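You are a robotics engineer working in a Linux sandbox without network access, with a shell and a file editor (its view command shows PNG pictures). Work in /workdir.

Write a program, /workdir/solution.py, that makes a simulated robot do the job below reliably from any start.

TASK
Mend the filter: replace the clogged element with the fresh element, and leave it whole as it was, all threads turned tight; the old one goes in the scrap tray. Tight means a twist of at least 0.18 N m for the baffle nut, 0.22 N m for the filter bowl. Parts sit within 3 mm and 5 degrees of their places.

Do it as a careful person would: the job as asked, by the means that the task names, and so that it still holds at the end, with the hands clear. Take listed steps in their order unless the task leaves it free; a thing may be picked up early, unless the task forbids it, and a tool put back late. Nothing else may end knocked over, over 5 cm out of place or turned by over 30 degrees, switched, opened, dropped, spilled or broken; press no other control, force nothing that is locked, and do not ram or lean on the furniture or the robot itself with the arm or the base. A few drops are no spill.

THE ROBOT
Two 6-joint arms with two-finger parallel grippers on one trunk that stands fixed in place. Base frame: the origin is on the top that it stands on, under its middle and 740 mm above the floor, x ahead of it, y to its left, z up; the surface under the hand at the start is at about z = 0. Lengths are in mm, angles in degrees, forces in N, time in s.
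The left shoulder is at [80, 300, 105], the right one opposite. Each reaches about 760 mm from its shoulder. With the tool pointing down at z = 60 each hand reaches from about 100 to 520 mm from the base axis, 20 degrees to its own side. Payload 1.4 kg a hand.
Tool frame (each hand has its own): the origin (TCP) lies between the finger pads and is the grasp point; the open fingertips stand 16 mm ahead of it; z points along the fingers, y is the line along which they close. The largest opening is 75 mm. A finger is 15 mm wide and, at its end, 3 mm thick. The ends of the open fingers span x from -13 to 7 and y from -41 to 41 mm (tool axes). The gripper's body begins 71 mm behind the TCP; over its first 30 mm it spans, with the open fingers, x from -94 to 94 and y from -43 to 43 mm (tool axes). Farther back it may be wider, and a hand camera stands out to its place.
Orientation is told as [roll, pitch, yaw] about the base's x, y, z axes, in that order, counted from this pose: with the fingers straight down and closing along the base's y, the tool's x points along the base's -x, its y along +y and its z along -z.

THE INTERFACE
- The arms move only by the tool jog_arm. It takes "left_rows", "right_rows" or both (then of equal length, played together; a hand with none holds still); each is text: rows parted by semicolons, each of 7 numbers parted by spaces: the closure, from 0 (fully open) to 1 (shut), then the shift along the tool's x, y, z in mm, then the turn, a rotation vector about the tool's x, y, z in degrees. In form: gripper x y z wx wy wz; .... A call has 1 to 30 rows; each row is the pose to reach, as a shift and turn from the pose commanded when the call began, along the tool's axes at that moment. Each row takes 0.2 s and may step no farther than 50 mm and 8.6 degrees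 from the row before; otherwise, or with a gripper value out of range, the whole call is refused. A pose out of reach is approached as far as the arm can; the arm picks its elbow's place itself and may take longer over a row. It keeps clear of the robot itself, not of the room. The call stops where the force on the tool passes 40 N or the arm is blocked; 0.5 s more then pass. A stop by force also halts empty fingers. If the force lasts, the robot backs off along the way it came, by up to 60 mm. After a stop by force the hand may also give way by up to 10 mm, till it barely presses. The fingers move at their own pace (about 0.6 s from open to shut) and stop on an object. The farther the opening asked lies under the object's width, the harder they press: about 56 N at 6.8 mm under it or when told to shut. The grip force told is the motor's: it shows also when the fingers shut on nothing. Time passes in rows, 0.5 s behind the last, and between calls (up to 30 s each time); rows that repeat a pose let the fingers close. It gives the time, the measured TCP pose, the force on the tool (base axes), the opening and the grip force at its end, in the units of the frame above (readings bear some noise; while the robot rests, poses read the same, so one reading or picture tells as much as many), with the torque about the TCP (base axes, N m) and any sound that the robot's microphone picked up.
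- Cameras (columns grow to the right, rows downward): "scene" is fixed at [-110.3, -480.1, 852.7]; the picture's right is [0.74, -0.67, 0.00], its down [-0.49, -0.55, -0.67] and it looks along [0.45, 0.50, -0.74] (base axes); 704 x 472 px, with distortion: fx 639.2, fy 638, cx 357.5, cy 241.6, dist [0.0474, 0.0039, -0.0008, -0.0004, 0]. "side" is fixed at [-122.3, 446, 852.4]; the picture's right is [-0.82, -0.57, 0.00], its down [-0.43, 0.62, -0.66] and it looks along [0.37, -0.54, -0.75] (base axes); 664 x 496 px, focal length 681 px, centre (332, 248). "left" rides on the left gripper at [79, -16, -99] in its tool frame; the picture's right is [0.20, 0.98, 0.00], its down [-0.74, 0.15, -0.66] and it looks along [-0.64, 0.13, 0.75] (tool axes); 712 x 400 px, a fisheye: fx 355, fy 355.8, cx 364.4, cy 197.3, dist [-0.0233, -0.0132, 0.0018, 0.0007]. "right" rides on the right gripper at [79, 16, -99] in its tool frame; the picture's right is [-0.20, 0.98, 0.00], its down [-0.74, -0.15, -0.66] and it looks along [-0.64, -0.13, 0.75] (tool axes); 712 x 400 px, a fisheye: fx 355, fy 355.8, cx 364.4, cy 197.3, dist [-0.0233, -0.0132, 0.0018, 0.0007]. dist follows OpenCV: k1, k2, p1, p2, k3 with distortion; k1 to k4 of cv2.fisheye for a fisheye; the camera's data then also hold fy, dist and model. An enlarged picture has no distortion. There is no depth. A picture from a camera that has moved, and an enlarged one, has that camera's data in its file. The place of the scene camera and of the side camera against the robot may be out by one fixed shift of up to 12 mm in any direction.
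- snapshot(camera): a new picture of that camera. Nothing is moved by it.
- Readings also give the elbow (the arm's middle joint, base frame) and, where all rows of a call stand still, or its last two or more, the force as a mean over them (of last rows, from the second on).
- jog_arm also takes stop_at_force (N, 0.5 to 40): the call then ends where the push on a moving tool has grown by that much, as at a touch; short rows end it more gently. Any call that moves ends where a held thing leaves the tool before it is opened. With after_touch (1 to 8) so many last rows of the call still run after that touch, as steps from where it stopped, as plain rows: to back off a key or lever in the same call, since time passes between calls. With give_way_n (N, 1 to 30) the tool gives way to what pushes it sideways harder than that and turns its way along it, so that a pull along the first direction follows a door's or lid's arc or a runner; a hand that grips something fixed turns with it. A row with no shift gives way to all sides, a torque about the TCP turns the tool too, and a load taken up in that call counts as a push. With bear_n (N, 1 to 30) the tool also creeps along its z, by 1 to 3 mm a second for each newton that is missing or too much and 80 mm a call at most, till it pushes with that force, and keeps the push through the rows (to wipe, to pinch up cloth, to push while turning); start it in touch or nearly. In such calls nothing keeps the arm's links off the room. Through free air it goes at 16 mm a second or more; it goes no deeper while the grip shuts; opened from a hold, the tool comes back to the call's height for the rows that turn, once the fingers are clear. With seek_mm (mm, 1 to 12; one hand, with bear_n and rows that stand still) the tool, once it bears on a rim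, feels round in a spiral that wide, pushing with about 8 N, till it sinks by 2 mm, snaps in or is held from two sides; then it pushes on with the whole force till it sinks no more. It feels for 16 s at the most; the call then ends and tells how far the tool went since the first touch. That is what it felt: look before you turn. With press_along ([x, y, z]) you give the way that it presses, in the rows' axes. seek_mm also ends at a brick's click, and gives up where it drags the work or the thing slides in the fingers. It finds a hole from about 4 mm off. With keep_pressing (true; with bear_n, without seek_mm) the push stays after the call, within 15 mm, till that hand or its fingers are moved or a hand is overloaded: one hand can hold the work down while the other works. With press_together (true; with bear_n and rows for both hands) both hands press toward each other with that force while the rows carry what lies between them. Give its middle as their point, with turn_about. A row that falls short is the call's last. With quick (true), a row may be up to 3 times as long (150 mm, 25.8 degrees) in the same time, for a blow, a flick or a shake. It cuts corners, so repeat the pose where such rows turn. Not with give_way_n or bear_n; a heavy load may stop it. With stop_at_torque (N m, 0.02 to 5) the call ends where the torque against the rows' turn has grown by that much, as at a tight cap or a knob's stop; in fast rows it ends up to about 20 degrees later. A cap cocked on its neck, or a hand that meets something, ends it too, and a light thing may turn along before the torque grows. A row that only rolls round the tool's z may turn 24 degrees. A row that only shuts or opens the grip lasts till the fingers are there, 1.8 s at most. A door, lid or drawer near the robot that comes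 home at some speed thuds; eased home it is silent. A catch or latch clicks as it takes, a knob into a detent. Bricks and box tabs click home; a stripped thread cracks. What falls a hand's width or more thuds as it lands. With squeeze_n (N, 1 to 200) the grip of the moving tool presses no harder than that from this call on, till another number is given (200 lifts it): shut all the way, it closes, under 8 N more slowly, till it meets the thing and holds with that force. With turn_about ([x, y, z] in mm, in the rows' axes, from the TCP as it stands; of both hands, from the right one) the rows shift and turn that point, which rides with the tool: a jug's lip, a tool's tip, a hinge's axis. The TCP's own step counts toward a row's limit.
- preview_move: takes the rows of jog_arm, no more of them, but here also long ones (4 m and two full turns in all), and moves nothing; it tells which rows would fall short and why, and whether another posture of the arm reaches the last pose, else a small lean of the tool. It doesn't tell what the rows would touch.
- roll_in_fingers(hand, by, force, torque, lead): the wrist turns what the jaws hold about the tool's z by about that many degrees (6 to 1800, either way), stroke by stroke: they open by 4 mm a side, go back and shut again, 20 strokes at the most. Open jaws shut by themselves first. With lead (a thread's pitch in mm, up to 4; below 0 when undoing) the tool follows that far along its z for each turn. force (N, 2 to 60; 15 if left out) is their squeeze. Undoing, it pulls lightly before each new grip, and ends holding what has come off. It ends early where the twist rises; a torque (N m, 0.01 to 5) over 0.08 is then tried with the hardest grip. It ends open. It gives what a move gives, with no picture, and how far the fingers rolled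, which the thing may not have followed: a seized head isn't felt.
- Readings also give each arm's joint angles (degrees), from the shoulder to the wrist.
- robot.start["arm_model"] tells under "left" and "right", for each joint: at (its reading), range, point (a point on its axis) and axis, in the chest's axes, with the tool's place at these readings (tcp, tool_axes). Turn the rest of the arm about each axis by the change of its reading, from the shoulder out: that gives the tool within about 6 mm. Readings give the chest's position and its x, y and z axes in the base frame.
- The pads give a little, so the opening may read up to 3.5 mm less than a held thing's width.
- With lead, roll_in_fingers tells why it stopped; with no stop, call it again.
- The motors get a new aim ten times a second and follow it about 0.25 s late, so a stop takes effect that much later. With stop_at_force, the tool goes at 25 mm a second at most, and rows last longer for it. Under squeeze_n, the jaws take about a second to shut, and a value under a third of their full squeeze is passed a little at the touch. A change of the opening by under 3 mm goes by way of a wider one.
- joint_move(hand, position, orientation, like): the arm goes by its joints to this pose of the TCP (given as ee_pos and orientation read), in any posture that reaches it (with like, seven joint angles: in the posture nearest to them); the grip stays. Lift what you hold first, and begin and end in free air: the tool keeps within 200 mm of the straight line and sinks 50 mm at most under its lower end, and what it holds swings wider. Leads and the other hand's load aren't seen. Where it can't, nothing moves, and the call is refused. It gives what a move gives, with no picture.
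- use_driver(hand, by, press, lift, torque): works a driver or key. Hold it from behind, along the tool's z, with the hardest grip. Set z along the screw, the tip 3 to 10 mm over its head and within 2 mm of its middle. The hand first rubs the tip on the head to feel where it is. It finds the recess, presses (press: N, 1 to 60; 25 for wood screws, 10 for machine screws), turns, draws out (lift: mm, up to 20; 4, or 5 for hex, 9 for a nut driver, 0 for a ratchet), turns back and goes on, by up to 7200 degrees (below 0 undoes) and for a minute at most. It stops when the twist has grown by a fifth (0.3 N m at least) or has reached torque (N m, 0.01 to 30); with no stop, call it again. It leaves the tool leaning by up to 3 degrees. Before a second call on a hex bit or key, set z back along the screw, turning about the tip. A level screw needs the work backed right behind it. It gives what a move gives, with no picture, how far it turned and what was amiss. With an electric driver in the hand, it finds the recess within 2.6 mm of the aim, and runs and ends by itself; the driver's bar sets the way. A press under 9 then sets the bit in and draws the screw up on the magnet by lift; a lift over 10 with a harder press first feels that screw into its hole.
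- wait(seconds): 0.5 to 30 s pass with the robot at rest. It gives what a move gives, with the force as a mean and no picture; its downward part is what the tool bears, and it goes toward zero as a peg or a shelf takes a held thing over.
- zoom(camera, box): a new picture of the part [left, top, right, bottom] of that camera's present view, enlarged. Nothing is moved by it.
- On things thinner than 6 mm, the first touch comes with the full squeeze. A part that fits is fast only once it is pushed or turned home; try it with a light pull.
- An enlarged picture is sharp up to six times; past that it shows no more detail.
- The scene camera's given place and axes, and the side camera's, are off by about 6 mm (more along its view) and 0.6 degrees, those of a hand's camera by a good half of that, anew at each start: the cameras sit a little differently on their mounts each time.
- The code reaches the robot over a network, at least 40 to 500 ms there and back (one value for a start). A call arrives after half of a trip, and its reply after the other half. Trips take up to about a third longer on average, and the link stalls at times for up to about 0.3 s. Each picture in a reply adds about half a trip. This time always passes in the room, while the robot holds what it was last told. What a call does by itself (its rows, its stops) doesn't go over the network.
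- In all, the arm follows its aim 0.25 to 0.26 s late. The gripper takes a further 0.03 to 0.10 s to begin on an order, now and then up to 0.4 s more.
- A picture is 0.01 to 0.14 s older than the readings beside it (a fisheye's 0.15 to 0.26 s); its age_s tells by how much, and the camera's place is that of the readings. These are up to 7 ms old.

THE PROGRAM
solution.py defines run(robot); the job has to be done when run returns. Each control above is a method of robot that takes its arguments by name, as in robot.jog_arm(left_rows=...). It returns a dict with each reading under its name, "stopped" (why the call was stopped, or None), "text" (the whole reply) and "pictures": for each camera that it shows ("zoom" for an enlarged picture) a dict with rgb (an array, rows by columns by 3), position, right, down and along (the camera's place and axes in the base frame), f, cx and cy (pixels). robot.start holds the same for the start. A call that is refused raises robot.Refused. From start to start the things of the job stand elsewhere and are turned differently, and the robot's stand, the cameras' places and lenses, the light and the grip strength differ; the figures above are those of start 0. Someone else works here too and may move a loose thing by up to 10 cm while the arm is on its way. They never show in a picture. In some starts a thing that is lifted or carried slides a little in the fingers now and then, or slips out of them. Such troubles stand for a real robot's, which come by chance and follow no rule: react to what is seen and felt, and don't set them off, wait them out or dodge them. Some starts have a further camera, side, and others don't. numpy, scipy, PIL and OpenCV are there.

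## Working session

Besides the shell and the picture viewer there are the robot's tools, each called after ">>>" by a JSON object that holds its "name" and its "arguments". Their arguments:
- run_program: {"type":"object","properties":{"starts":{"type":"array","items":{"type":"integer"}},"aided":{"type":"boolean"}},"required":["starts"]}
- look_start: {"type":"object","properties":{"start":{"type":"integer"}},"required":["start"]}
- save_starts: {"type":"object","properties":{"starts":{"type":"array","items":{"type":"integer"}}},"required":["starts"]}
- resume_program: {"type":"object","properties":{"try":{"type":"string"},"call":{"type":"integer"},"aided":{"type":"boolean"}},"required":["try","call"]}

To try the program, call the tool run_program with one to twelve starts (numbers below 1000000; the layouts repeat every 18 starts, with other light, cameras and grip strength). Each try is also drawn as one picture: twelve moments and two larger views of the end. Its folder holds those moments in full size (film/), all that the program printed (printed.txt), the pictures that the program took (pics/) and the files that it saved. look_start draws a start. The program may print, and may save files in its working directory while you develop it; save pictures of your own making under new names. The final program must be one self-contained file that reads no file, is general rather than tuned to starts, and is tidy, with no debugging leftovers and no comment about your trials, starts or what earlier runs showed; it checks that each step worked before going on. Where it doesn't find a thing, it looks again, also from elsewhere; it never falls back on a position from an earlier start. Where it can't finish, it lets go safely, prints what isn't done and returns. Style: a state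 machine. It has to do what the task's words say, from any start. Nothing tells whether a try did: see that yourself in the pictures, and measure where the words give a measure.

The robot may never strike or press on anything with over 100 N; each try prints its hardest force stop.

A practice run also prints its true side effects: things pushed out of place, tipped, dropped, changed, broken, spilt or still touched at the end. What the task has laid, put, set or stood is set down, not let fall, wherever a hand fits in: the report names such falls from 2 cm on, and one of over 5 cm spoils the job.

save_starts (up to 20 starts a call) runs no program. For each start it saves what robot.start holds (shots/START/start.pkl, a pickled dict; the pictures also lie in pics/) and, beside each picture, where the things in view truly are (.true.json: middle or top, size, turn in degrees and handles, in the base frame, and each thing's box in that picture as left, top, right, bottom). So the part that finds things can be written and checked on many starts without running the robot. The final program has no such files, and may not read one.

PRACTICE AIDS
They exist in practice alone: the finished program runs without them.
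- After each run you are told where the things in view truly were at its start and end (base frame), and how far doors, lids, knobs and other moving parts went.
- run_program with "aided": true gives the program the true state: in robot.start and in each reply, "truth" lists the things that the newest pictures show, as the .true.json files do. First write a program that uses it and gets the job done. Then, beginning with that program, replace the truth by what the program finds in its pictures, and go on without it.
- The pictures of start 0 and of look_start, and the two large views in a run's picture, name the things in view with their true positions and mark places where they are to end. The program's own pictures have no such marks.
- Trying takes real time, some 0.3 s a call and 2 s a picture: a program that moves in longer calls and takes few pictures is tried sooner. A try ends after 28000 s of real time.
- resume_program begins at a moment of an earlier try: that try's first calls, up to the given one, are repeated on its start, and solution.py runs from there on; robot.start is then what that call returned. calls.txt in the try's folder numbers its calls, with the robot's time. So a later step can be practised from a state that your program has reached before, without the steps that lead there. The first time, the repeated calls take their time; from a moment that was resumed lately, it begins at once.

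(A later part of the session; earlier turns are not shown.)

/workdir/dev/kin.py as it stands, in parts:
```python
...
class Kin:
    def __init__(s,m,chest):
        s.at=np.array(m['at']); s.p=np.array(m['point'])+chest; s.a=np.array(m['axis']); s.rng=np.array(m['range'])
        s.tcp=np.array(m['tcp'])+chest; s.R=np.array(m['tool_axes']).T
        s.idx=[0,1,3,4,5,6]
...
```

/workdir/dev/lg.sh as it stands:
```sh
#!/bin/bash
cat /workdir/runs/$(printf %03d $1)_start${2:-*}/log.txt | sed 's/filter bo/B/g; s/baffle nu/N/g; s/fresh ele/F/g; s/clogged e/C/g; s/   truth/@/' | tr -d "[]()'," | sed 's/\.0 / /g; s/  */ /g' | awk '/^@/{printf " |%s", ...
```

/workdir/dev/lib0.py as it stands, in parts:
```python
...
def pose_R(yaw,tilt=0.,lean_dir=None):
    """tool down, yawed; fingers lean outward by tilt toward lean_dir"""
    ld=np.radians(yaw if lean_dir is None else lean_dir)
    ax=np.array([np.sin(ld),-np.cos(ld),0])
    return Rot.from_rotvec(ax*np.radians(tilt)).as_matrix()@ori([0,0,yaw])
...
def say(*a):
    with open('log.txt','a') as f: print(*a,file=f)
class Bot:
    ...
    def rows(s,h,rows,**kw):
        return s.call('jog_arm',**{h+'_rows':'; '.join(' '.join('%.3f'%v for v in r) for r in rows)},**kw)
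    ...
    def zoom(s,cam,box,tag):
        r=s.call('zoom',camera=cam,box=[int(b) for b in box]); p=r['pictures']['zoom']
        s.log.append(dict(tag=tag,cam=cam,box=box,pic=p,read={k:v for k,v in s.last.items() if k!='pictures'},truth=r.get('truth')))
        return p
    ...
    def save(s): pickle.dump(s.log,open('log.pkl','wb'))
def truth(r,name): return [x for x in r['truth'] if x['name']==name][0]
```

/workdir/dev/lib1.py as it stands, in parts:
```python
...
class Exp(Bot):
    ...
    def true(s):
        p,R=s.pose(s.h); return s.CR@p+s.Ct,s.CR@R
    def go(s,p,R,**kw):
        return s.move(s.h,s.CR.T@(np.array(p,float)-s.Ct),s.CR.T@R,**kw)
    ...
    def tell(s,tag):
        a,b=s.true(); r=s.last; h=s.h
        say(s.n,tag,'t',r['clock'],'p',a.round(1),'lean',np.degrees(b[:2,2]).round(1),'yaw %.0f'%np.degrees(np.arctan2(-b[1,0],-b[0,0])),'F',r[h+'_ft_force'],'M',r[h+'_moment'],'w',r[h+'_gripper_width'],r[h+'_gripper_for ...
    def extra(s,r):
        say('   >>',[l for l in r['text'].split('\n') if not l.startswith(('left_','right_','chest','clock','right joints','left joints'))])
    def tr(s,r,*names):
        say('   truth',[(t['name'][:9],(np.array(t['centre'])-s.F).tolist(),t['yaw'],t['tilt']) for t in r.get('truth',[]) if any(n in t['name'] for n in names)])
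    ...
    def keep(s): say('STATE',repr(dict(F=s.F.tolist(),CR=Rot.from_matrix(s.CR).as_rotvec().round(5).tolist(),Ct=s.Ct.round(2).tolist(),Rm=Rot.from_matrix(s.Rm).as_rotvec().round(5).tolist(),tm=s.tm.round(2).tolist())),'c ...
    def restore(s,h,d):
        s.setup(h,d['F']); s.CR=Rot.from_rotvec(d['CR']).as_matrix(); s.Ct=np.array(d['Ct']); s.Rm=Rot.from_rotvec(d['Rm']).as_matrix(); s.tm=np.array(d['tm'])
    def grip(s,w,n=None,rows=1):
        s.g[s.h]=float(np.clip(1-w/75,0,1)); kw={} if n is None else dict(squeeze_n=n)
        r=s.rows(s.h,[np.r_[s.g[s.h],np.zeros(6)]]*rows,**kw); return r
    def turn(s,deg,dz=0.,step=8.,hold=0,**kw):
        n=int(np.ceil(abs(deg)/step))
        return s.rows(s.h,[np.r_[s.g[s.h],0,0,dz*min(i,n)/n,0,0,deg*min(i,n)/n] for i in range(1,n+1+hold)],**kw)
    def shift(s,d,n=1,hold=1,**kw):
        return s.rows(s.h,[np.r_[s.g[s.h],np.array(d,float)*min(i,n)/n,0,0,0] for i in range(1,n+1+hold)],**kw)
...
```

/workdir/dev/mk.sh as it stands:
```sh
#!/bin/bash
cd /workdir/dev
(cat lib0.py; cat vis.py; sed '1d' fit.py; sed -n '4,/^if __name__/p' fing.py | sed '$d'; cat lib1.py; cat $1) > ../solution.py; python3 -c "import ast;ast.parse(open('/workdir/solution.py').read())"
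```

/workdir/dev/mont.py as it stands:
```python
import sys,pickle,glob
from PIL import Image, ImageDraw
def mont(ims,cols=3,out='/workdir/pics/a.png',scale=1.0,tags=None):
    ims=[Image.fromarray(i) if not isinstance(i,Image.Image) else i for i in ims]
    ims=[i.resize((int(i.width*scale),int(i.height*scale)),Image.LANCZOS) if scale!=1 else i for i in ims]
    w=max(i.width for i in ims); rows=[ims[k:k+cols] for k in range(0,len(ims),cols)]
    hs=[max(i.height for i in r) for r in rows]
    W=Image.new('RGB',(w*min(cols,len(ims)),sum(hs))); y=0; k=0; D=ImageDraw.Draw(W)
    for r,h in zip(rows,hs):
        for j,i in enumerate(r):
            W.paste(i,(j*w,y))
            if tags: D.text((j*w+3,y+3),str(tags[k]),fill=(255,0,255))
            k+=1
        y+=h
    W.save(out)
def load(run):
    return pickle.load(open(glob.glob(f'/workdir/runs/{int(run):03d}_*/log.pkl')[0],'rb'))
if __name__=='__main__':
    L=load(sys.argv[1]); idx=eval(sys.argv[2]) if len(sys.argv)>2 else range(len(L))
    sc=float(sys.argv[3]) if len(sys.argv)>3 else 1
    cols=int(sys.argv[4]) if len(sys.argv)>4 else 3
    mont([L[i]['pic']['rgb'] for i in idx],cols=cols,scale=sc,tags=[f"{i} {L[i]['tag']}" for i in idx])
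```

```bash
cd /workdir/dev
cat > e13.py <<'E'
ST=dict(F=[280,-110,0],CR=[0.0426,-0.05697,0.00653],Ct=[-278.35,118.76,-10.71],Rm=[-0.51448,-0.63147,1.69337],tm=[81.36,18.44,-102.74])
def run(robot):
    b=Exp(robot); b.restore('right',ST); b.g['right']=1; az=b.az; h='right'; BOX=[200,0,520,300]
    try:
        for i in range(16):
            b.grip(45); r=b.go([0,-2,118-i*.44],pose_R(az+80)); b.grip(0,25); r=b.turn(160,0.44,stop_at_torque=0.1); b.tell('stroke'); b.tr(r,'nut')
            if r['stopped']: break
        b.keep()
        b.grip(45); r=b.go([0,-2,112],pose_R(az+60)); b.grip(0,50)
        for i in range(36):
            r=b.turn(3,hold=2); say(i,'M',r[h+'_moment'],'q6',r[h+'_joint angles'][6],'w',r[h+'_gripper_width'],r[h+'_gripper_force'],r['stopped']); b.tr(r,'nut')
            if 'crack' in r['text']: b.extra(r); break
    finally: b.save()
E
./mk.sh e13.py
```

```text
(no output)
```

>>> {"name": "resume_program", "arguments": {"try": "018_start1", "call": 187, "aided": true}}

```text
start 1: the program ran to its end; ended at 602 s after 95 calls; force stops 0; side effects: filter nut is still touched; picture: runs/019_start1/film.png
truly, at the start (base frame, mm): fresh element middle [399.0, -196.0, 20.0], turned -103.0 degrees; baffle nut middle [280.0, -110.0, 99.0], turned -90.0 degrees; filter bowl middle [280.0, -110.0, 99.0], turned -90.0 degrees; clogged element middle [280.0, -110.0, 70.0], turned -90.0 degrees; scrap tray top [290.0, 110.0, 4.0], turned -90.0 degrees; scrap tray middle [290.0, 110.0, 13.0], turned -90.0 degrees; leaflet middle [621.0, -136.0, 133.0], turned -86.0 degrees
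truly, at the end (base frame, mm): fresh element middle [399.0, -196.0, 20.0], turned -103.0 degrees; baffle nut middle [280.0, -110.0, 99.0], turned 178.0 degrees; filter bowl middle [250.0, -243.0, 49.0], turned -169.0 degrees; clogged element middle [280.0, -110.0, 70.0], turned -90.0 degrees; scrap tray top [290.0, 110.0, 4.0], turned -90.0 degrees; scrap tray middle [290.0, 110.0, 13.0], turned -90.0 degrees; leaflet middle [621.0, -136.0, 133.0], turned -86.0 degrees
```

```bash
cd /workdir/dev; ./lg.sh 19 | cut -c1-220
```

```text
4 stroke t 369.9 p 0.8 -2.2 113.8 lean 0.1 -0.7 yaw -39 F 3.1 0.8 0.4 M 0.03 -0.01 0.05 w 30.6 22.8 q4 78 q6 70  | N 0 0 104 -16 0
8 stroke t 384.4 p 0.3 -2.6 116.5 lean -0.1 0.4 yaw -38 F 1.1 -0.7 -0.5 M 0.22 -0.18 0.04 w 24.9 26 q4 78 q6 70  | N 0 0 104 -175 0
12 stroke t 399.2 p 0.8 -2.7 117.3 lean 0.3 -0.3 yaw -39 F -0.8 -2.2 0.1 M -0.05 0.13 0.02 w 23.2 24.3 q4 78 q6 71  | N 0 0 103 27 0
16 stroke t 413.6 p 0.9 -2.7 115.7 lean -0. 0.1 yaw -39 F 1.9 0.8 0.1 M 0.11 0.03 0.06 w 24.9 24.8 q4 78 q6 70  | N 0 0 103 -133 0
20 stroke t 428.6 p 0.6 -2.8 116.4 lean 0.2 0.1 yaw -39 F 0.4 -0.1 0.1 M 0.09 -0.01 0.04 w 23.3 23.4 q4 78 q6 70  | N 0 0 103 71 0
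24 stroke t 444.4 p 0.8 -2.6 115.1 lean 0.3 -0.2 yaw -39 F 3.7 0 1.6 M 0.14 0.13 0.08 w 24.7 25 q4 78 q6 70  | N 0 0 102 -90 0
28 stroke t 459.2 p 1.3 -3.1 114.9 lean 0.3 -0.3 yaw -39 F 3.8 -1.1 1.3 M 0.3 -0.08 0.07 w 23.5 22.7 q4 78 q6 70  | N 0 0 102 114 0
32 stroke t 473.9 p 0.3 -2.7 114. lean 0.4 -0.3 yaw -39 F -1 -2.1 -0.5 M 0.2 -0.28 0.09 w 24.7 25.1 q4 77 q6 70  | N 0 0 101 -46 0
36 stroke t 488.9 p 1.5 -3.5 114.9 lean 0.3 -0.3 yaw -39 F 1.6 -0.5 0.3 M 0.19 -0.11 0.05 w 23.5 21.8 q4 78 q6 70  | N 0 0 101 159 0
40 stroke t 503.9 p 0.7 -2.5 112. lean 0.3 -0.3 yaw -39 F 3.1 -0.7 -0.6 M 0.28 -0.2 0.06 w 24.8 24.7 q4 77 q6 70  | N 0 0 100 -1 0
44 stroke t 518 p 1.1 -3.1 114.1 lean 0.6 -0.3 yaw -39 F 0.3 -1.8 0.5 M 0.03 0 0.06 w 23.4 22.6 q4 77 q6 71  | N 0 0 100 -156 0
48 stroke t 532.1 p 1.4 -2.7 112.1 lean 0.4 -0.3 yaw -39 F 5.3 1 0.8 M -0.01 0.19 0.07 w 24.6 23 q4 77 q6 71  | N 0 0 99 41 0
52 stroke t 546.7 p 1.1 -3.6 111.2 lean 0.1 -0.8 yaw -39 F 2.2 0.3 -0.3 M 0.19 -0.13 0.01 w 23.6 21.1 q4 77 q6 70  | N 0 0 99 -112 0
56 stroke t 556.5 p 0.1 1.8 115.3 lean 0.5 1.3 yaw 98 F -0.3 0.5 1.3 M 0.05 -0.13 -0.07 w 24.2 23.5 q4 77 q6 -52 stopped in row 4 right hand: the torque grew by the amount asked; the commanded pose is now the measured on
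STATE {F: 280 -110 0 CR: 0.0426 -0.05697 0.00653 Ct: -278.35 118.76 -10.71 Rm: -0.51448 -0.63147 1.69337 tm: 81.36 18.44 -102.74} calls 56
0 M 0.12 -0.21 0.04 q6 -53 w 24.5 51 None | N 0 0 99 -139 0
1 M -0.12 -0.07 0.26 q6 -50.8 w 24.5 50.8 None | N 0 0 99 -141 0
2 M 0 -0.21 0.14 q6 -48.4 w 24.5 51.1 None | N 0 0 99 -144 0
3 M 0.01 -0.15 0.23 q6 -45.8 w 24.5 51.1 None | N 0 0 99 -146 0
4 M -0.04 -0.23 0.26 q6 -43.2 w 24.5 51.2 None | N 0 0 99 -149 0
5 M -0.02 -0.11 0.28 q6 -40.6 w 24.5 51 None | N 0 0 99 -152 0
6 M 0.03 -0.13 0.33 q6 -38.4 w 24.5 50.7 None | N 0 0 99 -155 0
7 M 0.08 -0.48 0.42 q6 -36 w 24.5 50.8 None | N 0 0 99 -157 0
8 M -0.02 -0.22 0.44 q6 -33.7 w 24.5 51.2 None | N 0 0 99 -160 0
9 M -0.02 -0.15 0.53 q6 -31.5 w 24.5 51.2 None | N 0 0 99 -162 0
10 M -0.06 -0.25 0.58 q6 -29.2 w 24.5 51 None | N 0 0 99 -165 0
11 M -0.11 -0.38 0.72 q6 -26.9 w 24.5 50.9 None | N 0 0 99 -167 0
12 M -0.1 -0.22 0.71 q6 -24.5 w 24.5 51.6 None | N 0 0 99 -170 0
13 M -0.15 -0.23 0.72 q6 -22 w 24.5 51.1 None | N 0 0 99 -172 0
14 M -0.08 -0.33 0.83 q6 -19.7 w 24.5 50.9 None | N 0 0 99 -174 0
15 M -0.05 -0.36 0.87 q6 -17.4 w 24.6 50.5 None | N 0 0 99 -177 0
16 M 0.11 -0.17 0.8 q6 -14.7 w 24.4 50.8 None | N 0 0 99 -177 0
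17 M 0.01 -0.23 0.74 q6 -11.3 w 24.6 50.8 None | N 0 0 99 -177 0
18 M 0.01 -0.27 0.64 q6 -8.6 w 24.6 51.3 None | N 0 0 99 -178 0
19 M -0.12 -0.32 0.6 q6 -5.6 w 24.6 51.4 None | N 0 0 99 -178 0
20 M -0.15 -0.38 0.58 q6 -2.5 w 24.8 51.2 None | N 0 0 99 -178 0
21 M 0.04 -0.05 0.46 q6 0.6 w 24.3 50.8 None | N 0 0 99 -178 0
22 M 0.19 0 0.32 q6 4 w 24.2 50.8 None | N 0 0 99 -178 0
23 M -0.01 -0.23 0.29 q6 7.3 w 23.7 50.7 None | N 0 0 99 -178 0
24 M -0.04 -0.16 0.21 q6 10.1 w 23.3 51 None | N 0 0 99 -178 0
25 M -0.02 0.18 0.29 q6 12.2 w 23.1 51.4 None | N 0 0 99 -178 0
26 M 0.03 -0.07 0.52 q6 13.6 w 22.9 50.6 None | N 0 0 99 -178 0
27 M -0.11 -0.19 0.74 q6 14.8 w 23.2 50.8 None | N 0 0 99 -178 0
28 M -0.3 -0.12 0.89 q6 16.3 w 23.3 50.9 None | N 0 0 99 -179 0
29 M -0.17 -0.16 0.94 q6 18.6 w 23.3 50.5 None | N 0 0 99 180 0
30 M -0.34 -0.14 0.98 q6 21.3 w 23.6 50.8 None | N 0 0 99 179 0
31 M 0.15 -0.18 0.89 q6 24.1 w 24.2 51.2 None | N 0 0 99 179 0
32 M 0.05 -0.16 0.84 q6 27.4 w 24.5 51.3 None | N 0 0 99 178 0
33 M -0.38 0.09 0.83 q6 30.7 w 24.3 50.7 None | N 0 0 99 178 0
34 M 0.41 -0.14 0.6 q6 33.5 w 24.5 50.9 None | N 0 0 99 178 0
35 M -0.03 0.06 0.22 q6 38.7 w 23.8 51.3 None | N 0 0 99 178 0
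```

```bash
cd /workdir/dev
cat > e14.py <<'E'
ST=dict(F=[280,-110,0],CR=[0.03882,-0.03871,0.0008],Ct=[-277.95,120.31,-5.85],Rm=[-0.51448,-0.63147,1.69337],tm=[81.36,18.44,-102.74])
def run(robot):
    b=Exp(robot); b.restore('right',ST); b.g['right']=1; az=b.az; h='right'; BOX=[200,0,520,300]
    def nut(r): return np.array(truth(r,'filter bowl')['centre'])-b.F
    def wshift(d,**kw): return b.shift(b.true()[1].T@np.array(d,float),**kw)
    try:
        r=b.shift([0,0,-2]); r=b.turn(80); t0=0
        for off,tilt in (([0,2],0),([3,0],0),([0,-4],0),([-5,0],0),([0,0],4),([0,0],7)):
            say('== off',off,tilt)
            if tilt!=t0: r=b.rows(h,[[1,0,0,0,tilt-t0,0,0]]*2,turn_about=[0,0,48]); t0=tilt
            for i in range(6):
                e=np.r_[np.array(off)+48*b.true()[1][:2,2]*-1*(tilt>0),114]-nut(r)
                if abs(e[:2]).max()<.6 and abs(e[2])<2: break
                r=wshift(e*[.6,.6,.8])
            b.tell('above'); b.tr(r,'bowl')
            r=b.shift([0,0,0],n=10,bear_n=5); b.tell('press'); b.tr(r,'bowl')
            r=b.turn(80,bear_n=5); b.tell('turn'); b.tr(r,'bowl')
            z=b.true()[0][2]; r=b.shift([0,0,-13],n=2); dz=b.true()[0][2]-z; b.tell('pull %.1f'%dz); b.tr(r,'bowl'); a=0
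            while nut(r)[2]<108 and a<190:
                r=b.turn(-20); a+=20
            r=b.shift([0,0,-3]); say('undone',a); b.tr(r,'bowl')
            if nut(r)[2]<108: break
            r=b.turn(a-80+.1)
    finally: b.save()
E
./mk.sh e14.py
```

```text
(no output)
```

>>> {"name": "resume_program", "arguments": {"try": "008_start1", "call": 65, "aided": true}}

```text
start 1: the program ran to its end; ended at 214 s after 67 calls; force stops 0; side effects: filter bowl is still touched; picture: runs/020_start1/film.png
truly, at the start (base frame, mm): fresh element middle [399.0, -196.0, 20.0], turned -103.0 degrees; baffle nut middle [280.0, -110.0, 99.0], turned -90.0 degrees; filter bowl middle [280.0, -110.0, 99.0], turned -90.0 degrees; clogged element middle [280.0, -110.0, 70.0], turned -90.0 degrees; scrap tray top [290.0, 110.0, 4.0], turned -90.0 degrees; scrap tray middle [290.0, 110.0, 13.0], turned -90.0 degrees; leaflet middle [621.0, -136.0, 133.0], turned -86.0 degrees
truly, at the end (base frame, mm): fresh element middle [399.0, -196.0, 20.0], turned -103.0 degrees; baffle nut middle [280.0, -110.0, 99.0], turned -90.0 degrees; filter bowl middle [280.0, -110.0, 105.0], turned 142.0 degrees; clogged element middle [280.0, -110.0, 70.0], turned -90.0 degrees; scrap tray top [290.0, 110.0, 4.0], turned -90.0 degrees; scrap tray middle [290.0, 110.0, 13.0], turned -90.0 degrees; leaflet middle [621.0, -136.0, 133.0], turned -86.0 degrees
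```

```bash
cd /workdir/dev; ./lg.sh 20 | cut -c1-220
```

```text
== off 0 2 0
6 above t 127 p 0.6 -1.6 114.3 lean -0.3 0.4 yaw 41 F 1.1 0.4 -0.5 M 0.06 0.03 -0.03 w 55.2 22.8 q4 78 q6 -1  | B 0 2 113 -140 1
7 press t 129.7 p 0.6 -2.2 106.8 lean 0.2 0.5 yaw 41 F 2.8 2 6.3 M 0.01 0.11 -0.04 w 55.2 23.1 q4 76 q6 -1  | B 0 0 105 -140 0
8 turn t 132.3 p 0.5 0.2 103.5 lean 0.2 1. yaw -39 F 2.3 3.1 5.7 M -0.16 0.05 0.1 w 55.1 23.5 q4 73 q6 70  | B 0 0 104 141 0
9 pull 0.9 t 133.5 p -0.8 -0.5 104.4 lean -0.4 0.7 yaw -39 F -1.3 0 -6.3 M 0.18 -0.07 0.05 w 54.8 22.6 q4 74 q6 70  | B 0 0 104 141 0
undone 160 | B -4 -1 108 -60 1
== off 3 0 0
22 above t 149.8 p 3.3 -3.5 116.6 lean 0. 0.5 yaw 41 F -0.6 -0.2 -0.3 M -0.03 0.01 -0.06 w 54.8 23.3 q4 78 q6 -2  | B 3 0 114 -140 0
23 press t 152.5 p 1.7 -2.7 107.7 lean -0.1 0.8 yaw 41 F 1.1 2.7 5.8 M -0.25 -0.15 -0.04 w 55.1 23.8 q4 76 q6 -2  | B 0 0 105 -141 0
24 turn t 155.1 p 0.5 0.1 104.6 lean -0. 1.3 yaw -39 F 0.9 3.2 4.9 M -0.14 0.03 0.07 w 55.1 23.3 q4 74 q6 70  | B 0 0 104 140 0
25 pull 0.8 t 156.3 p 0.1 -0.5 105.4 lean -0.8 0.8 yaw -39 F -2.8 0.3 -5.4 M 0.22 -0.16 0.08 w 55 22.8 q4 75 q6 70  | B 0 0 104 140 0
undone 200 | B -2 -1 108 -21 2
== off 0 -4 0
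43 above t 178.8 p -1.5 -7.7 117.8 lean -0.4 -0.1 yaw 41 F 1.3 0.4 -0.1 M 0.01 0.04 0 w 55 23.4 q4 79 q6 -2  | B -2 -5 114 -141 0
44 press t 181.6 p -1.4 -7.9 110.7 lean 0.1 0.4 yaw 40 F 2.4 1.8 6.2 M 0.12 0.05 -0.01 w 55 22.7 q4 76 q6 -2  | B -2 -6 108 -141 1
45 turn t 184.2 p 0.4 -0.1 104.3 lean 0.6 2. yaw -39 F 0.8 3.6 5 M -0.52 0.33 0.04 w 55.2 24 q4 72 q6 70  | B 0 0 104 139 0
46 pull 0.8 t 185.3 p -0.7 -1.2 105.1 lean -0.1 1.5 yaw -39 F -1.8 1.2 -7.3 M 0.07 0.04 0.01 w 55.1 23.3 q4 73 q6 70  | B 0 0 105 139 0
undone 60 | B 0 -6 111 -162 1
== off -5 0 0
53 above t 193 p -5.4 -3. 117.9 lean -0.1 0.2 yaw 40 F -0.8 -0.7 -0.6 M -0.01 0 0.01 w 55.1 23.6 q4 78 q6 -0  | B -5 0 114 -141 1
54 press t 195.7 p -6.1 -3. 110. lean -0. 0.2 yaw 40 F 2 1.8 4.8 M -0.02 -0.06 -0.01 w 55.1 23.9 q4 76 q6 -0  | B -7 -1 107 -142 1
55 turn t 198.4 p -0.8 0.9 104.2 lean 1.6 0.8 yaw -40 F 5.2 2.8 6.5 M -0.42 0.38 0.07 w 55.2 23.7 q4 72 q6 72  | B 0 0 105 140 0
56 pull 0.7 t 199.6 p -2.1 0.3 104.9 lean 1. 0.5 yaw -40 F -1.5 -0.7 -8.1 M 0.12 -0.08 0.06 w 55.1 23.4 q4 73 q6 72  | B 0 0 105 140 0
undone 200 | B 0 0 105 142 0
```

```bash
cd /workdir/dev; cat > e15.py <<'E'
ST=dict(F=[280,-110,0],CR=[0.03882,-0.03871,0.0008],Ct=[-277.95,120.31,-5.85],Rm=[-0.51448,-0.63147,1.69337],tm=[81.36,18.44,-102.74])
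def run(robot):
    b=Exp(robot); b.restore('right',ST); b.g['right']=1; az=b.az; h='right'; BOX=[200,0,520,300]
    try:
        b.zoom(h,BOX,'a')
        for i in range(10):
            r=b.turn(-20); b.tell('undo'); b.tr(r,'bowl')
            if i in (3,9): b.zoom(h,BOX,'a')
    finally: b.save()
E
./mk.sh e15.py
```

```text
(no output)
```

>>> {"name": "resume_program", "arguments": {"try": "020_start1", "call": 121, "aided": true}}

```text
start 1: the program ran to its end; ended at 212 s after 13 calls; force stops 0; side effects: filter bowl is still touched; picture: runs/021_start1/film.png
truly, at the start (base frame, mm): fresh element middle [399.0, -196.0, 20.0], turned -103.0 degrees; baffle nut middle [280.0, -110.0, 99.0], turned -90.0 degrees; filter bowl middle [280.0, -110.0, 99.0], turned -90.0 degrees; clogged element middle [280.0, -110.0, 70.0], turned -90.0 degrees; scrap tray top [290.0, 110.0, 4.0], turned -90.0 degrees; scrap tray middle [290.0, 110.0, 13.0], turned -90.0 degrees; leaflet middle [621.0, -136.0, 133.0], turned -86.0 degrees
truly, at the end (base frame, mm): fresh element middle [399.0, -196.0, 20.0], turned -103.0 degrees; baffle nut middle [280.0, -110.0, 99.0], turned -90.0 degrees; filter bowl middle [272.0, -108.0, 111.0], turned -27.0 degrees; clogged element middle [280.0, -110.0, 70.0], turned -90.0 degrees; scrap tray top [290.0, 110.0, 4.0], turned -90.0 degrees; scrap tray middle [290.0, 110.0, 13.0], turned -90.0 degrees; leaflet middle [621.0, -136.0, 133.0], turned -86.0 degrees
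```

```bash
cd /workdir/dev; ./lg.sh 21 | cut -c1-220
```

```text
2 undo t 200.6 p -0.5 -0.7 105.2 lean 0.7 -0.1 yaw -21 F -1.9 -1.8 -6.2 M 0.14 0.04 -0.08 w 54.6 20.8 q4 74 q6 54  | B 0 0 105 152 0
3 undo t 201.8 p -0.2 -0.5 106.2 lean 1.1 0.3 yaw -1 F 4.4 2.7 -1 M -0.48 0.2 -0.05 w 54.6 21 q4 74 q6 36  | B 0 0 105 172 0
4 undo t 203 p -1.7 -1.2 109.5 lean 0.7 0.1 yaw 20 F -0.2 -0.4 -1.5 M 0.03 -0.05 -0.03 w 54.6 20.7 q4 76 q6 17  | B -2 0 108 -168 0
5 undo t 204.2 p -5.8 -3. 110.8 lean 0. 0.1 yaw 40 F -0.8 -1.9 -1.3 M -0.01 -0.01 0.03 w 54.6 21 q4 76 q6 0  | B -7 -2 109 -148 1
7 undo t 205.5 p -6. -2.4 110.5 lean -0.3 0.1 yaw 60 F -1.2 -0.1 -0.7 M -0.03 -0.06 -0.04 w 54.6 21.7 q4 77 q6 -18  | B -7 -1 108 -128 1
8 undo t 206.7 p -4.4 -2.9 110.2 lean -0.1 -0.1 yaw 80 F 1.5 0.6 0.6 M -0.04 -0.01 -0.04 w 54.6 20.8 q4 76 q6 -35  | B -6 -2 108 -108 1
9 undo t 207.9 p -4.7 -1.5 110.1 lean -0.3 0. yaw 100 F 1.8 0.3 -0.2 M 0 0 -0.02 w 54.6 21.1 q4 76 q6 -53  | B -7 0 108 -88 1
10 undo t 209.1 p -5.9 -3.1 110.6 lean -0.3 -0. yaw 120 F -2.7 -2.2 -1.5 M 0.03 -0.04 -0.05 w 54.6 21.6 q4 76 q6 -72  | B -8 -1 109 -68 0
11 undo t 210.3 p -5.6 -1.3 111. lean -0.2 0.1 yaw 140 F 1.2 0.7 0.3 M 0.02 0.01 -0.04 w 54.6 20.8 q4 76 q6 -91  | B -8 1 110 -48 0
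12 undo t 211.5 p -5. -0.5 111.1 lean -0.1 -0. yaw 160 F 0.6 0.4 0.4 M -0.03 -0.04 -0.02 w 54.6 21.1 q4 76 q6 -112  | B -8 2 111 -27 0
```

```bash
cd /workdir/dev
python3 - <<'E'
from mont import *
ims=[]
for s in range(18):
    d=pickle.load(open(f'/workdir/shots/{s}/start.pkl','rb')); ims.append(Image.fromarray(d['pictures']['scene']['rgb']).resize((260,180),Image.LANCZOS))
mont(ims,cols=6,tags=list(range(18)))
E
```

```text
(no output)
```

View /workdir/pics/a.png

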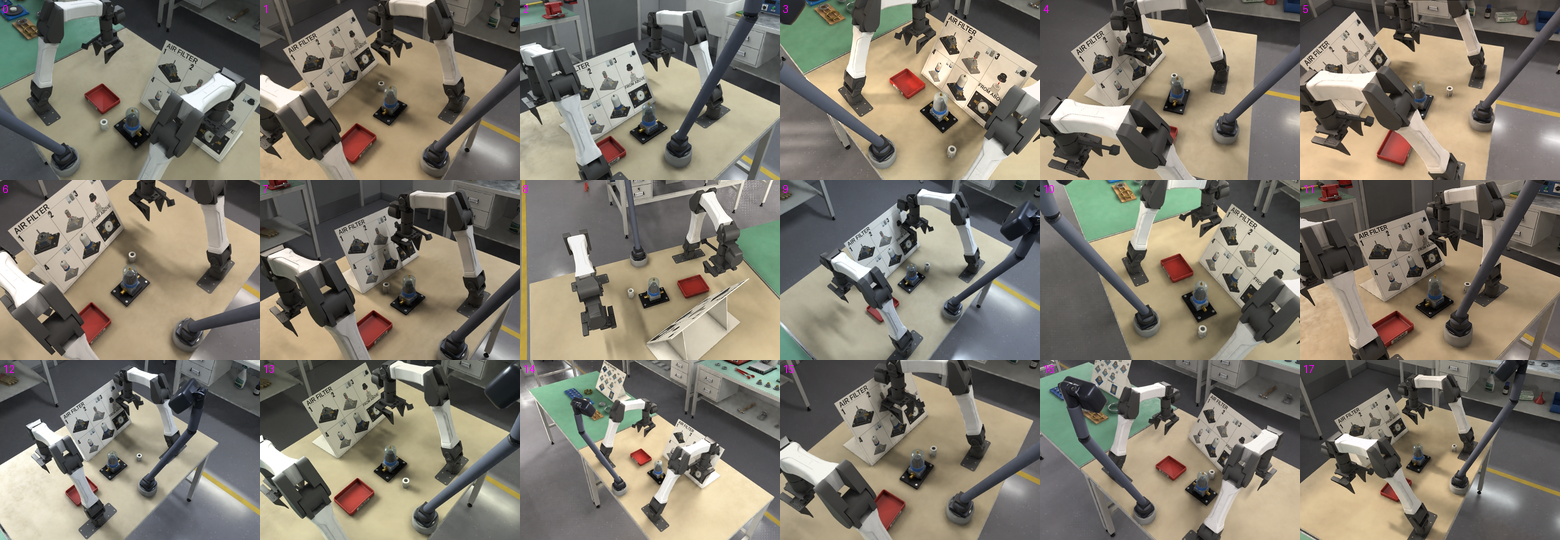

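>>> {"name": "save_starts", "arguments": {"starts": [18,19,20,21,22,23,24,25,26,27,28,29,30,31,32,33,34,35]}}

```text
shots/18: start.pkl, pics/000_scene.true.json, pics/000_right.true.json, pics/000_left.true.json, pics/000_side.true.json
shots/19: start.pkl, pics/000_scene.true.json, pics/000_right.true.json, pics/000_left.true.json, pics/000_side.true.json
shots/20: start.pkl, pics/000_scene.true.json, pics/000_right.true.json, pics/000_left.true.json, pics/000_side.true.json
shots/21: start.pkl, pics/000_scene.true.json, pics/000_right.true.json, pics/000_left.true.json, pics/000_side.true.json
shots/22: start.pkl, pics/000_scene.true.json, pics/000_right.true.json, pics/000_left.true.json, pics/000_side.true.json
shots/23: start.pkl, pics/000_scene.true.json, pics/000_right.true.json, pics/000_left.true.json, pics/000_side.true.json
shots/24: start.pkl, pics/000_scene.true.json, pics/000_right.true.json, pics/000_left.true.json, pics/000_side.true.json
shots/25: start.pkl, pics/000_scene.true.json, pics/000_right.true.json, pics/000_left.true.json, pics/000_side.true.json
shots/26: start.pkl, pics/000_scene.true.json, pics/000_right.true.json, pics/000_left.true.json, pics/000_side.true.json
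shots/27: start.pkl, pics/000_scene.true.json, pics/000_right.true.json, pics/000_left.true.json, pics/000_side.true.json
shots/28: start.pkl, pics/000_scene.true.json, pics/000_right.true.json, pics/000_left.true.json, pics/000_side.true.json
shots/29: start.pkl, pics/000_scene.true.json, pics/000_right.true.json, pics/000_left.true.json, pics/000_side.true.json
shots/30: start.pkl, pics/000_scene.true.json, pics/000_right.true.json, pics/000_left.true.json, pics/000_side.true.json
shots/31: start.pkl, pics/000_scene.true.json, pics/000_right.true.json, pics/000_left.true.json, pics/000_side.true.json
shots/32: start.pkl, pics/000_scene.true.json, pics/000_right.true.json, pics/000_left.true.json, pics/000_side.true.json
shots/33: start.pkl, pics/000_scene.true.json, pics/000_right.true.json, pics/000_left.true.json, pics/000_side.true.json
shots/34: start.pkl, pics/000_scene.true.json, pics/000_right.true.json, pics/000_left.true.json, pics/000_side.true.json
shots/35: start.pkl, pics/000_scene.true.json, pics/000_right.true.json, pics/000_left.true.json, pics/000_side.true.json
```

```bash
cd /workdir/dev; cat > tru.py <<'E'
import json,glob,pickle,numpy as np
def things(s):
    T={}
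    for f in glob.glob(f'/workdir/shots/{s}/pics/*.true.json'):
        for t in json.load(open(f))['things']:
            if 'centre' in t: T[t['name']]=t
    return T
def start(s): return pickle.load(open(f'/workdir/shots/{s}/start.pkl','rb'))
if __name__=='__main__':
  for s in list(range(18))+[18,19,20,30]:
    T=things(s); d=start(s); g=lambda n:[int(v) for v in T[n]['centre'][:2]] if n in T else None
    print(s,'F',g('filter bowl'),'E',g('fresh element'),'T',g('scrap tray'),'L',g('leaflet'),T['leaflet']['yaw'],'hands',np.round(d['left_ee_pos']).astype(int),np.round(d['right_ee_pos']).astype(int),'side' in d['pictures'])
E
python3 tru.py; python3 - <<'E'
import sys; sys.path.insert(0,'/workdir/dev')
from tru import *
print([s for s in range(36) if 'side' not in start(s)['pictures']])
from mont import *
mont([Image.fromarray(start(8)['pictures']['scene']['rgb']),Image.fromarray(start(12)['pictures']['scene']['rgb']),Image.fromarray(start(4)['pictures']['right']['rgb']),Image.fromarray(start(4)['pictures']['left']['rgb'])],cols=2)
E
```

```text
0 F [280, -60] E [205, 34] T [290, 160] L [521, -170] -87.0 hands [398 296 113] [ 398 -296  120] True
1 F [280, -110] E [399, -196] T [290, 110] L [621, -136] -86.0 hands [395 296 118] [ 396 -296  124] True
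2 F [180, -10] E [59, -68] T [190, 210] L [391, 44] -85.0 hands [400 300 110] [ 399 -296  119] True
3 F [280, -10] E [197, -160] T [290, 210] L [478, 9] -91.0 hands [395 297 114] [ 397 -296  121] True
4 F [230, -110] E [274, -221] T [240, 110] L [510, -205] -104.0 hands [396 297 113] [ 389 -220  119] True
5 F [280, -10] E [169, -119] T [290, 210] L [627, -60] -85.0 hands [400 296 102] [ 398 -296  119] True
6 F [280, -10] E [366, -116] T [290, 210] L [583, -7] -82.0 hands [399 296 112] [ 398 -296  119] True
7 F [280, -110] E [398, -97] T [290, 110] L [554, -220] -91.0 hands [399 296 113] [ 398 -297  120] True
8 F [280, -10] E [224, -116] T [290, 210] L [529, 96] -72.0 hands [306 296 130] [ 397 -297  126] True
9 F [280, -10] E [265, -134] T [290, 210] L [500, -35] -89.0 hands [393 296 119] [ 388 -220  124] True
10 F [230, -10] E [174, -126] T [240, 210] L [470, 7] -86.0 hands [396 297 118] [ 399 -296  119] True
11 F [180, -60] E [146, -235] T [190, 160] L [455, -118] -85.0 hands [397 296 118] [ 308 -297  124] True
12 F [230, 40] E [168, -110] T [240, 260] L [492, -83] -84.0 hands [394 297 113] [ 399 -296  119] True
13 F [280, -110] E [163, -80] T [290, 110] L [626, -180] -84.0 hands [394 296 113] [ 399 -297  119] True
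14 F [280, -60] E [355, 11] T [290, 160] L [536, -121] -90.0 hands [398 296 105] [ 399 -296  117] True
15 F [230, -60] E [224, -187] T [240, 160] L [490, -196] -95.0 hands [396 296 115] [ 388 -221  122] True
16 F [280, -110] E [397, -87] T [290, 110] L [591, -10] -107.0 hands [398 297 110] [ 398 -296  116] True
17 F [280, -60] E [137, -254] T [290, 160] L [606, -99] -96.0 hands [399 296 113] [ 398 -296  120] True
18 F [280, -60] E [205, 34] T [290, 160] L [521, -170] -87.0 hands [397 297 113] [ 398 -296  121] True
19 F [280, -110] E [399, -196] T [290, 110] L [621, -136] -86.0 hands [395 296 118] [ 396 -296  125] True
20 F [180, -10] E [59, -68] T [190, 210] L [391, 44] -85.0 hands [398 300 113] [ 399 -296  119] True
30 F [230, 40] E [168, -110] T [240, 260] L [492, -83] -84.0 hands [394 296 113] [ 398 -296  119] True
[]
```

View /workdir/pics/a.png

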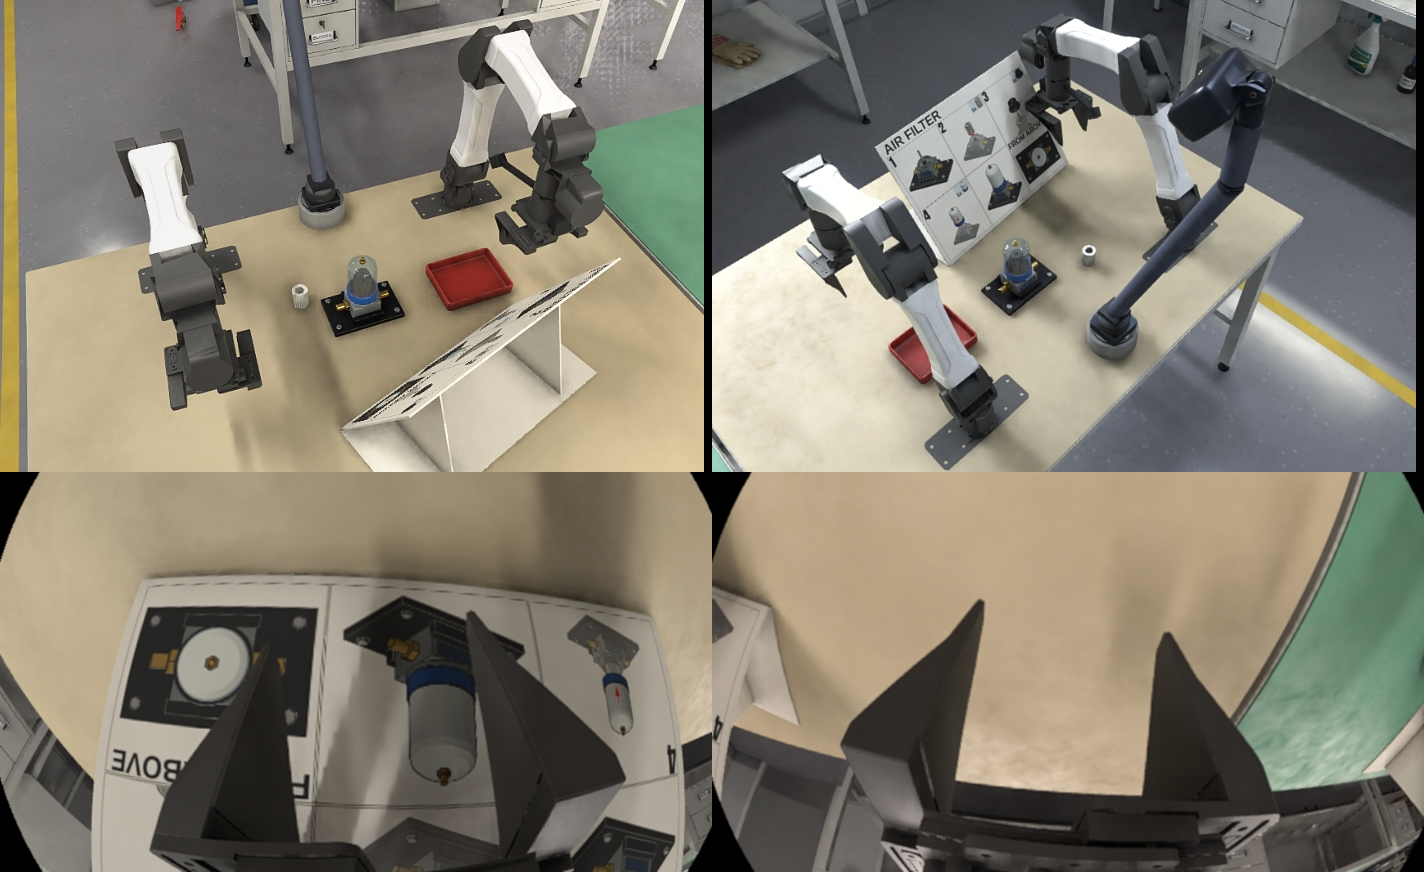

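```bash
mkdir -p /workdir/dev/src; cd /workdir/dev/src; cat > 01_geometry.py <<'E'
"""Replace the clogged element of an air filter with the fresh one.

Bowl and baffle nut are unscrewed and set aside, the clogged element goes in the scrap tray,
the fresh one onto the stem, and nut and bowl are screwed back on to a measured torque.
The joint readings are too coarse for this, so each hand learns its own errors from pictures
of the filter. Lengths are in mm, angles in degrees, and poses are 4 x 4 matrices.
"""
from collections import namedtuple
from itertools import product

import cv2
import numpy as np
from scipy.ndimage import map_coordinates
from scipy.spatial.transform import Rotation

X, Y, Z = np.eye(3)
FINGERS_DOWN = np.diag([-1.0, 1.0, -1.0])


class Setback(Exception):
    """A step did not work; it may work when tried again."""


# ---------------------------------------------------------------- geometry

def unit(v):
    return v / np.maximum(np.linalg.norm(v, axis=-1, keepdims=True), 1e-9)


def heading(degrees):
    """Level unit vectors that point the given ways."""
    a = np.radians(degrees)
    return np.stack([np.cos(a), np.sin(a), np.zeros_like(a)], -1)


def bearing(v):
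    return np.degrees(np.arctan2(v[..., 1], v[..., 0]))


def rotation(turn):
    """Rotation matrices from rotation vectors."""
    turn = np.asarray(turn, float)
    return Rotation.from_rotvec(np.radians(turn).reshape(-1, 3)).as_matrix().reshape(turn.shape + (3,))


def turn_of(matrix):
    """Rotation vectors of rotation matrices or poses."""
    turn = Rotation.from_matrix(matrix[..., :3, :3].reshape(-1, 3, 3)).as_rotvec()
    return np.degrees(turn).reshape(matrix.shape[:-2] + (3,))


def pose(position=(0, 0, 0), axes=np.eye(3)):
    position = np.asarray(position, float)
    out = np.zeros(np.broadcast_shapes(position.shape[:-1], axes.shape[:-2]) + (4, 4))
    out[..., :3, :3], out[..., :3, 3], out[..., 3, 3] = axes, position, 1
    return out


def upright(position, yaw=0.0):
    return pose(position, rotation(np.multiply.outer(yaw, Z)))


def raised(frame, height):
    return pose(np.multiply.outer(height, Z)) @ frame


def apply(frame, points):
    """Points given in a frame (or in each of many), told in the frame's parent."""
    return np.asarray(points, float) @ frame[..., :3, :3].swapaxes(-1, -2) + frame[..., None, :3, 3]


def displacement(change, pivot):
    """The rigid motion that shifts a pivot by change[:3] and turns about it by change[3:]."""
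    change = np.asarray(change, float)
    return pose(pivot + change[..., :3], rotation(change[..., 3:])) @ pose(-np.asarray(pivot, float))


def difference(to, start):
    """Shift and turn, in the parent's axes, from one pose to another."""
    return np.concatenate([to[..., :3, 3] - start[..., :3, 3], turn_of(to @ np.linalg.inv(start))], -1)


def slant(frame):
    """The angle between a frame's z axis and the vertical."""
    return np.degrees(np.arccos(np.clip(frame[2, 2], -1, 1)))


def grid(*axes):
    return np.array(list(product(*axes)), float)


def span(reach, step):
    return np.arange(-round(reach / step), round(reach / step) + 1) * step


def cylinder(radius, low, high):
    """The signed distance function of an upright cylinder."""
    def distance(p):
        return outside(np.hypot(p[..., 0], p[..., 1]) - radius, np.maximum(low - p[..., 2], p[..., 2] - high))
    return distance


def block(half_x, half_y, low, high):
    """The signed distance function of an upright block."""
    def distance(p):
        return outside(outside(np.abs(p[..., 0]) - half_x, np.abs(p[..., 1]) - half_y),
                       np.maximum(low - p[..., 2], p[..., 2] - high))
    return distance


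def outside(a, b):
    return np.hypot(np.maximum(a, 0), np.maximum(b, 0)) + np.minimum(np.maximum(a, b), 0)


E
cat > ../kin2.py <<'E'
E
cat > 04_arm.py <<'E'
# ---------------------------------------------------------------- arms

class Chain:
    """The kinematics of one arm as its joint readings tell them."""

    def __init__(self, model, chest):
        self.moving = [i for i, axis in enumerate(model["axis"]) if any(axis)]
        self.home = np.array(model["at"], float)[self.moving]
        self.limits = np.array(model["range"], float)[self.moving]
        self.points = apply(chest, model["point"])[self.moving]
        self.axes = unit(np.array(model["axis"], float)[self.moving]) @ chest[:3, :3].T
        self.tool = chest @ pose(model["tcp"], Rotation.from_matrix(np.array(model["tool_axes"]).T).as_matrix())
        self.base = self.points[0] * [1, 1, 0]

    def forward(self, angles):
        """For rows of joint angles: the tool poses, the joints' places and the tool's Jacobians."""
        link = np.eye(4)
        points, axes = [], []
        for point, axis, angle in zip(self.points, self.axes, (angles - self.home).T):
            link = link @ pose(point, rotation(np.outer(angle, axis))) @ pose(-point)
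            points.append(link[:, :3, :3] @ point + link[:, :3, 3])
            axes.append(link[:, :3, :3] @ axis)
        tools, points, axes = link @ self.tool, np.stack(points, 1), np.stack(axes, 1)
        shifts = np.radians(np.cross(axes, tools[:, None, :3, 3] - points))
        return tools, points, np.concatenate([shifts, axes], 2).swapaxes(1, 2)

    def inverse(self, tools):
        """Joint angles for tool poses, and which of the poses they do reach."""
        angles = np.tile(self.home, (len(tools), 1))
        angles[:, 0] = bearing(tools[:, :3, 3] - self.base)
        angles[:, -1] = (angles[:, 0] - bearing(-tools[:, :3, 0]) + 180) % 360 - 180
        for _ in range(14):
            now, _, jacobian = self.forward(angles)
            error = difference(tools, now)
            if np.abs(error).max() < 0.01:
                break
            transposed = jacobian.swapaxes(1, 2)
            step = np.linalg.solve(transposed @ jacobian + 1e-3 * np.eye(6), transposed @ error[..., None])[..., 0]
            angles += step / np.maximum(1, np.abs(step).max(1, keepdims=True) / 25)
        return angles, np.abs(error).max(1) < 0.5


E
cat > ../build.sh <<'E'
#!/bin/bash
# build.sh [tail files...]: core + optional development tails -> solution.py
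cd /workdir/dev
cat src/*.py "$@" > ../solution.py; cp ../solution.py core_dbg.py; cat src/*.py > core.py
python3 -c "import ast;ast.parse(open('/workdir/solution.py').read())"
E
chmod +x ../build.sh; rm ../kin2.py; cd ..; ./build.sh; python3 - <<'E'
import sys,time; sys.path.insert(0,'/workdir/dev')
from core import *
from tru import *
np.set_printoptions(suppress=True,precision=1,linewidth=150)
d=start(1); c=Chain(d['arm_model']['right'],pose(d['chest position'],np.array(d['chest axes']).T))
def T(r,az,z,dy,tilt): return pose(c.base+r*heading(az)+z*Z, rotation(Z*(az+dy))@rotation(-Y*tilt)@FINGERS_DOWN)
for tilt in (0,15,30,40):
  print('tilt',tilt)
  for z in (20,90,120,150,180):
    Ts=np.array([T(r,40,z,0,tilt) for r in (130,160,200,270,320,365,400,450,500,550,600)])
    q,ok=c.inverse(Ts); print(z,np.where(ok,q[:,3],np.nan),q[0,1:3])
Ts=np.array([T(r,40,100,dy,0) for r in (200,365) for dy in (-120,-90,0,90,120)]); t=time.time(); q,ok=c.inverse(Ts); print(q,ok,time.time()-t); print(c.limits.tolist(),c.forward(q)[1][7])
E
```

```text
tilt 0
20 [53.7 51.7 50.7 52.6 56.3 61.3 66.6 79.   nan  nan  nan] [-17.4 143.7]
90 [71.7 69.3 67.7 68.2 71.2 76.1 82.1  nan  nan  nan  nan] [-21.7 130. ]
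120 [78.5 76.3 74.6 75.  78.  83.2 90.3  nan  nan  nan  nan] [-21.8 123.3]
150 [ 85.1  83.   81.4  81.9  85.1  91.1 101.8   nan   nan   nan   nan] [-21.1 116. ]
180 [ 91.6  89.6  88.2  89.   92.8 100.8   nan   nan   nan   nan   nan] [-19.8 108.2]
tilt 15
20 [48.7 43.5 39.1 36.5 37.6 40.3 43.5 50.  60.3  nan  nan] [-36.2 152.5]
90 [65.6 61.2 56.8 53.3 53.5 55.6 58.4 65.2 81.9  nan  nan] [-37.6 137. ]
120 [71.9 67.8 63.7 60.2 60.3 62.3 65.3 72.9  nan  nan  nan] [-36.6 129.8]
150 [77.9 74.1 70.3 67.  67.2 69.3 72.6 82.3  nan  nan  nan] [-35.  122.1]
180 [83.7 80.3 76.8 73.8 74.2 76.8 80.8  nan  nan  nan  nan] [-32.7 114. ]
tilt 30
20 [47.5 37.9 28.3 19.7 18.1 18.8 20.5 24.5 30.5 39.4  nan] [-58.1 160.6]
90 [60.8 53.9 46.4 38.  35.4 35.1 36.1 39.3 45.1 55.7  nan] [-55.  144.2]
120 [65.8 59.8 53.  45.1 42.4 42.  42.8 46.  52.1 66.2  nan] [-52.6 136.7]
150 [70.7 65.3 59.1 51.8 49.2 48.8 49.7 53.  59.9  nan  nan] [-49.8 129.1]
180 [75.6 70.7 65.1 58.4 56.  55.7 56.7 60.5 69.6  nan  nan] [-46.6 121. ]
tilt 40
20 [50.2 36.9 22.4  7.8  4.   3.5  4.4  7.4 12.1 18.7 28.5] [-75.4 165.2]
90 [58.7 50.1 40.  27.6 22.9 21.1 21.  22.7 26.5 32.9 44.6] [-67.5 148.8]
120 [62.4 54.9 46.1 34.8 30.1 28.1 27.9 29.4 33.1 39.7 55.3] [-63.9 141.5]
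150 [66.3 59.7 51.8 41.5 37.  35.  34.7 36.1 39.9 47.3  nan] [-60.2 134. ]
180 [70.3 64.3 57.3 47.9 43.7 41.8 41.5 43.  47.2 56.5  nan] [-56.4 126.1]
[[  27.9  -19.9  126.6   73.3   90.   107.9]
 [  27.6  -14.6  123.    71.6   90.    77.6]
 [  40.    -5.8  115.8   70.    90.     0. ]
 [  52.4  -14.6  123.    71.6   90.   -77.6]
 [  52.1  -19.9  126.6   73.3   90.  -107.9]
 [  33.7   16.2   91.8   72.1   90.   113.7]
 [  33.1   21.2   85.    73.8   90.    83.1]
 [  40.    31.2   70.4   78.4   90.     0. ]
 [  46.9   21.2   85.    73.8   90.   -83.1]
 [  46.3   16.2   91.8   72.1   90.  -113.7]] [ True  True  True  True  True  True  True  True  True  True] 0.008383512496948242
[[-148.0, 173.0], [-88.0, 118.0], [2.0, 175.0], [-88.0, 88.0], [2.0, 178.0], [-118.0, 118.0]] [[  59.8 -300.    64.2]
 [  75.1 -287.1  105.1]
 [ 180.  -199.1  330.9]
 [ 373.1  -37.2  340.3]
 [ 403.3  -11.7  266.3]
 [ 373.1  -37.1  231.1]]
```

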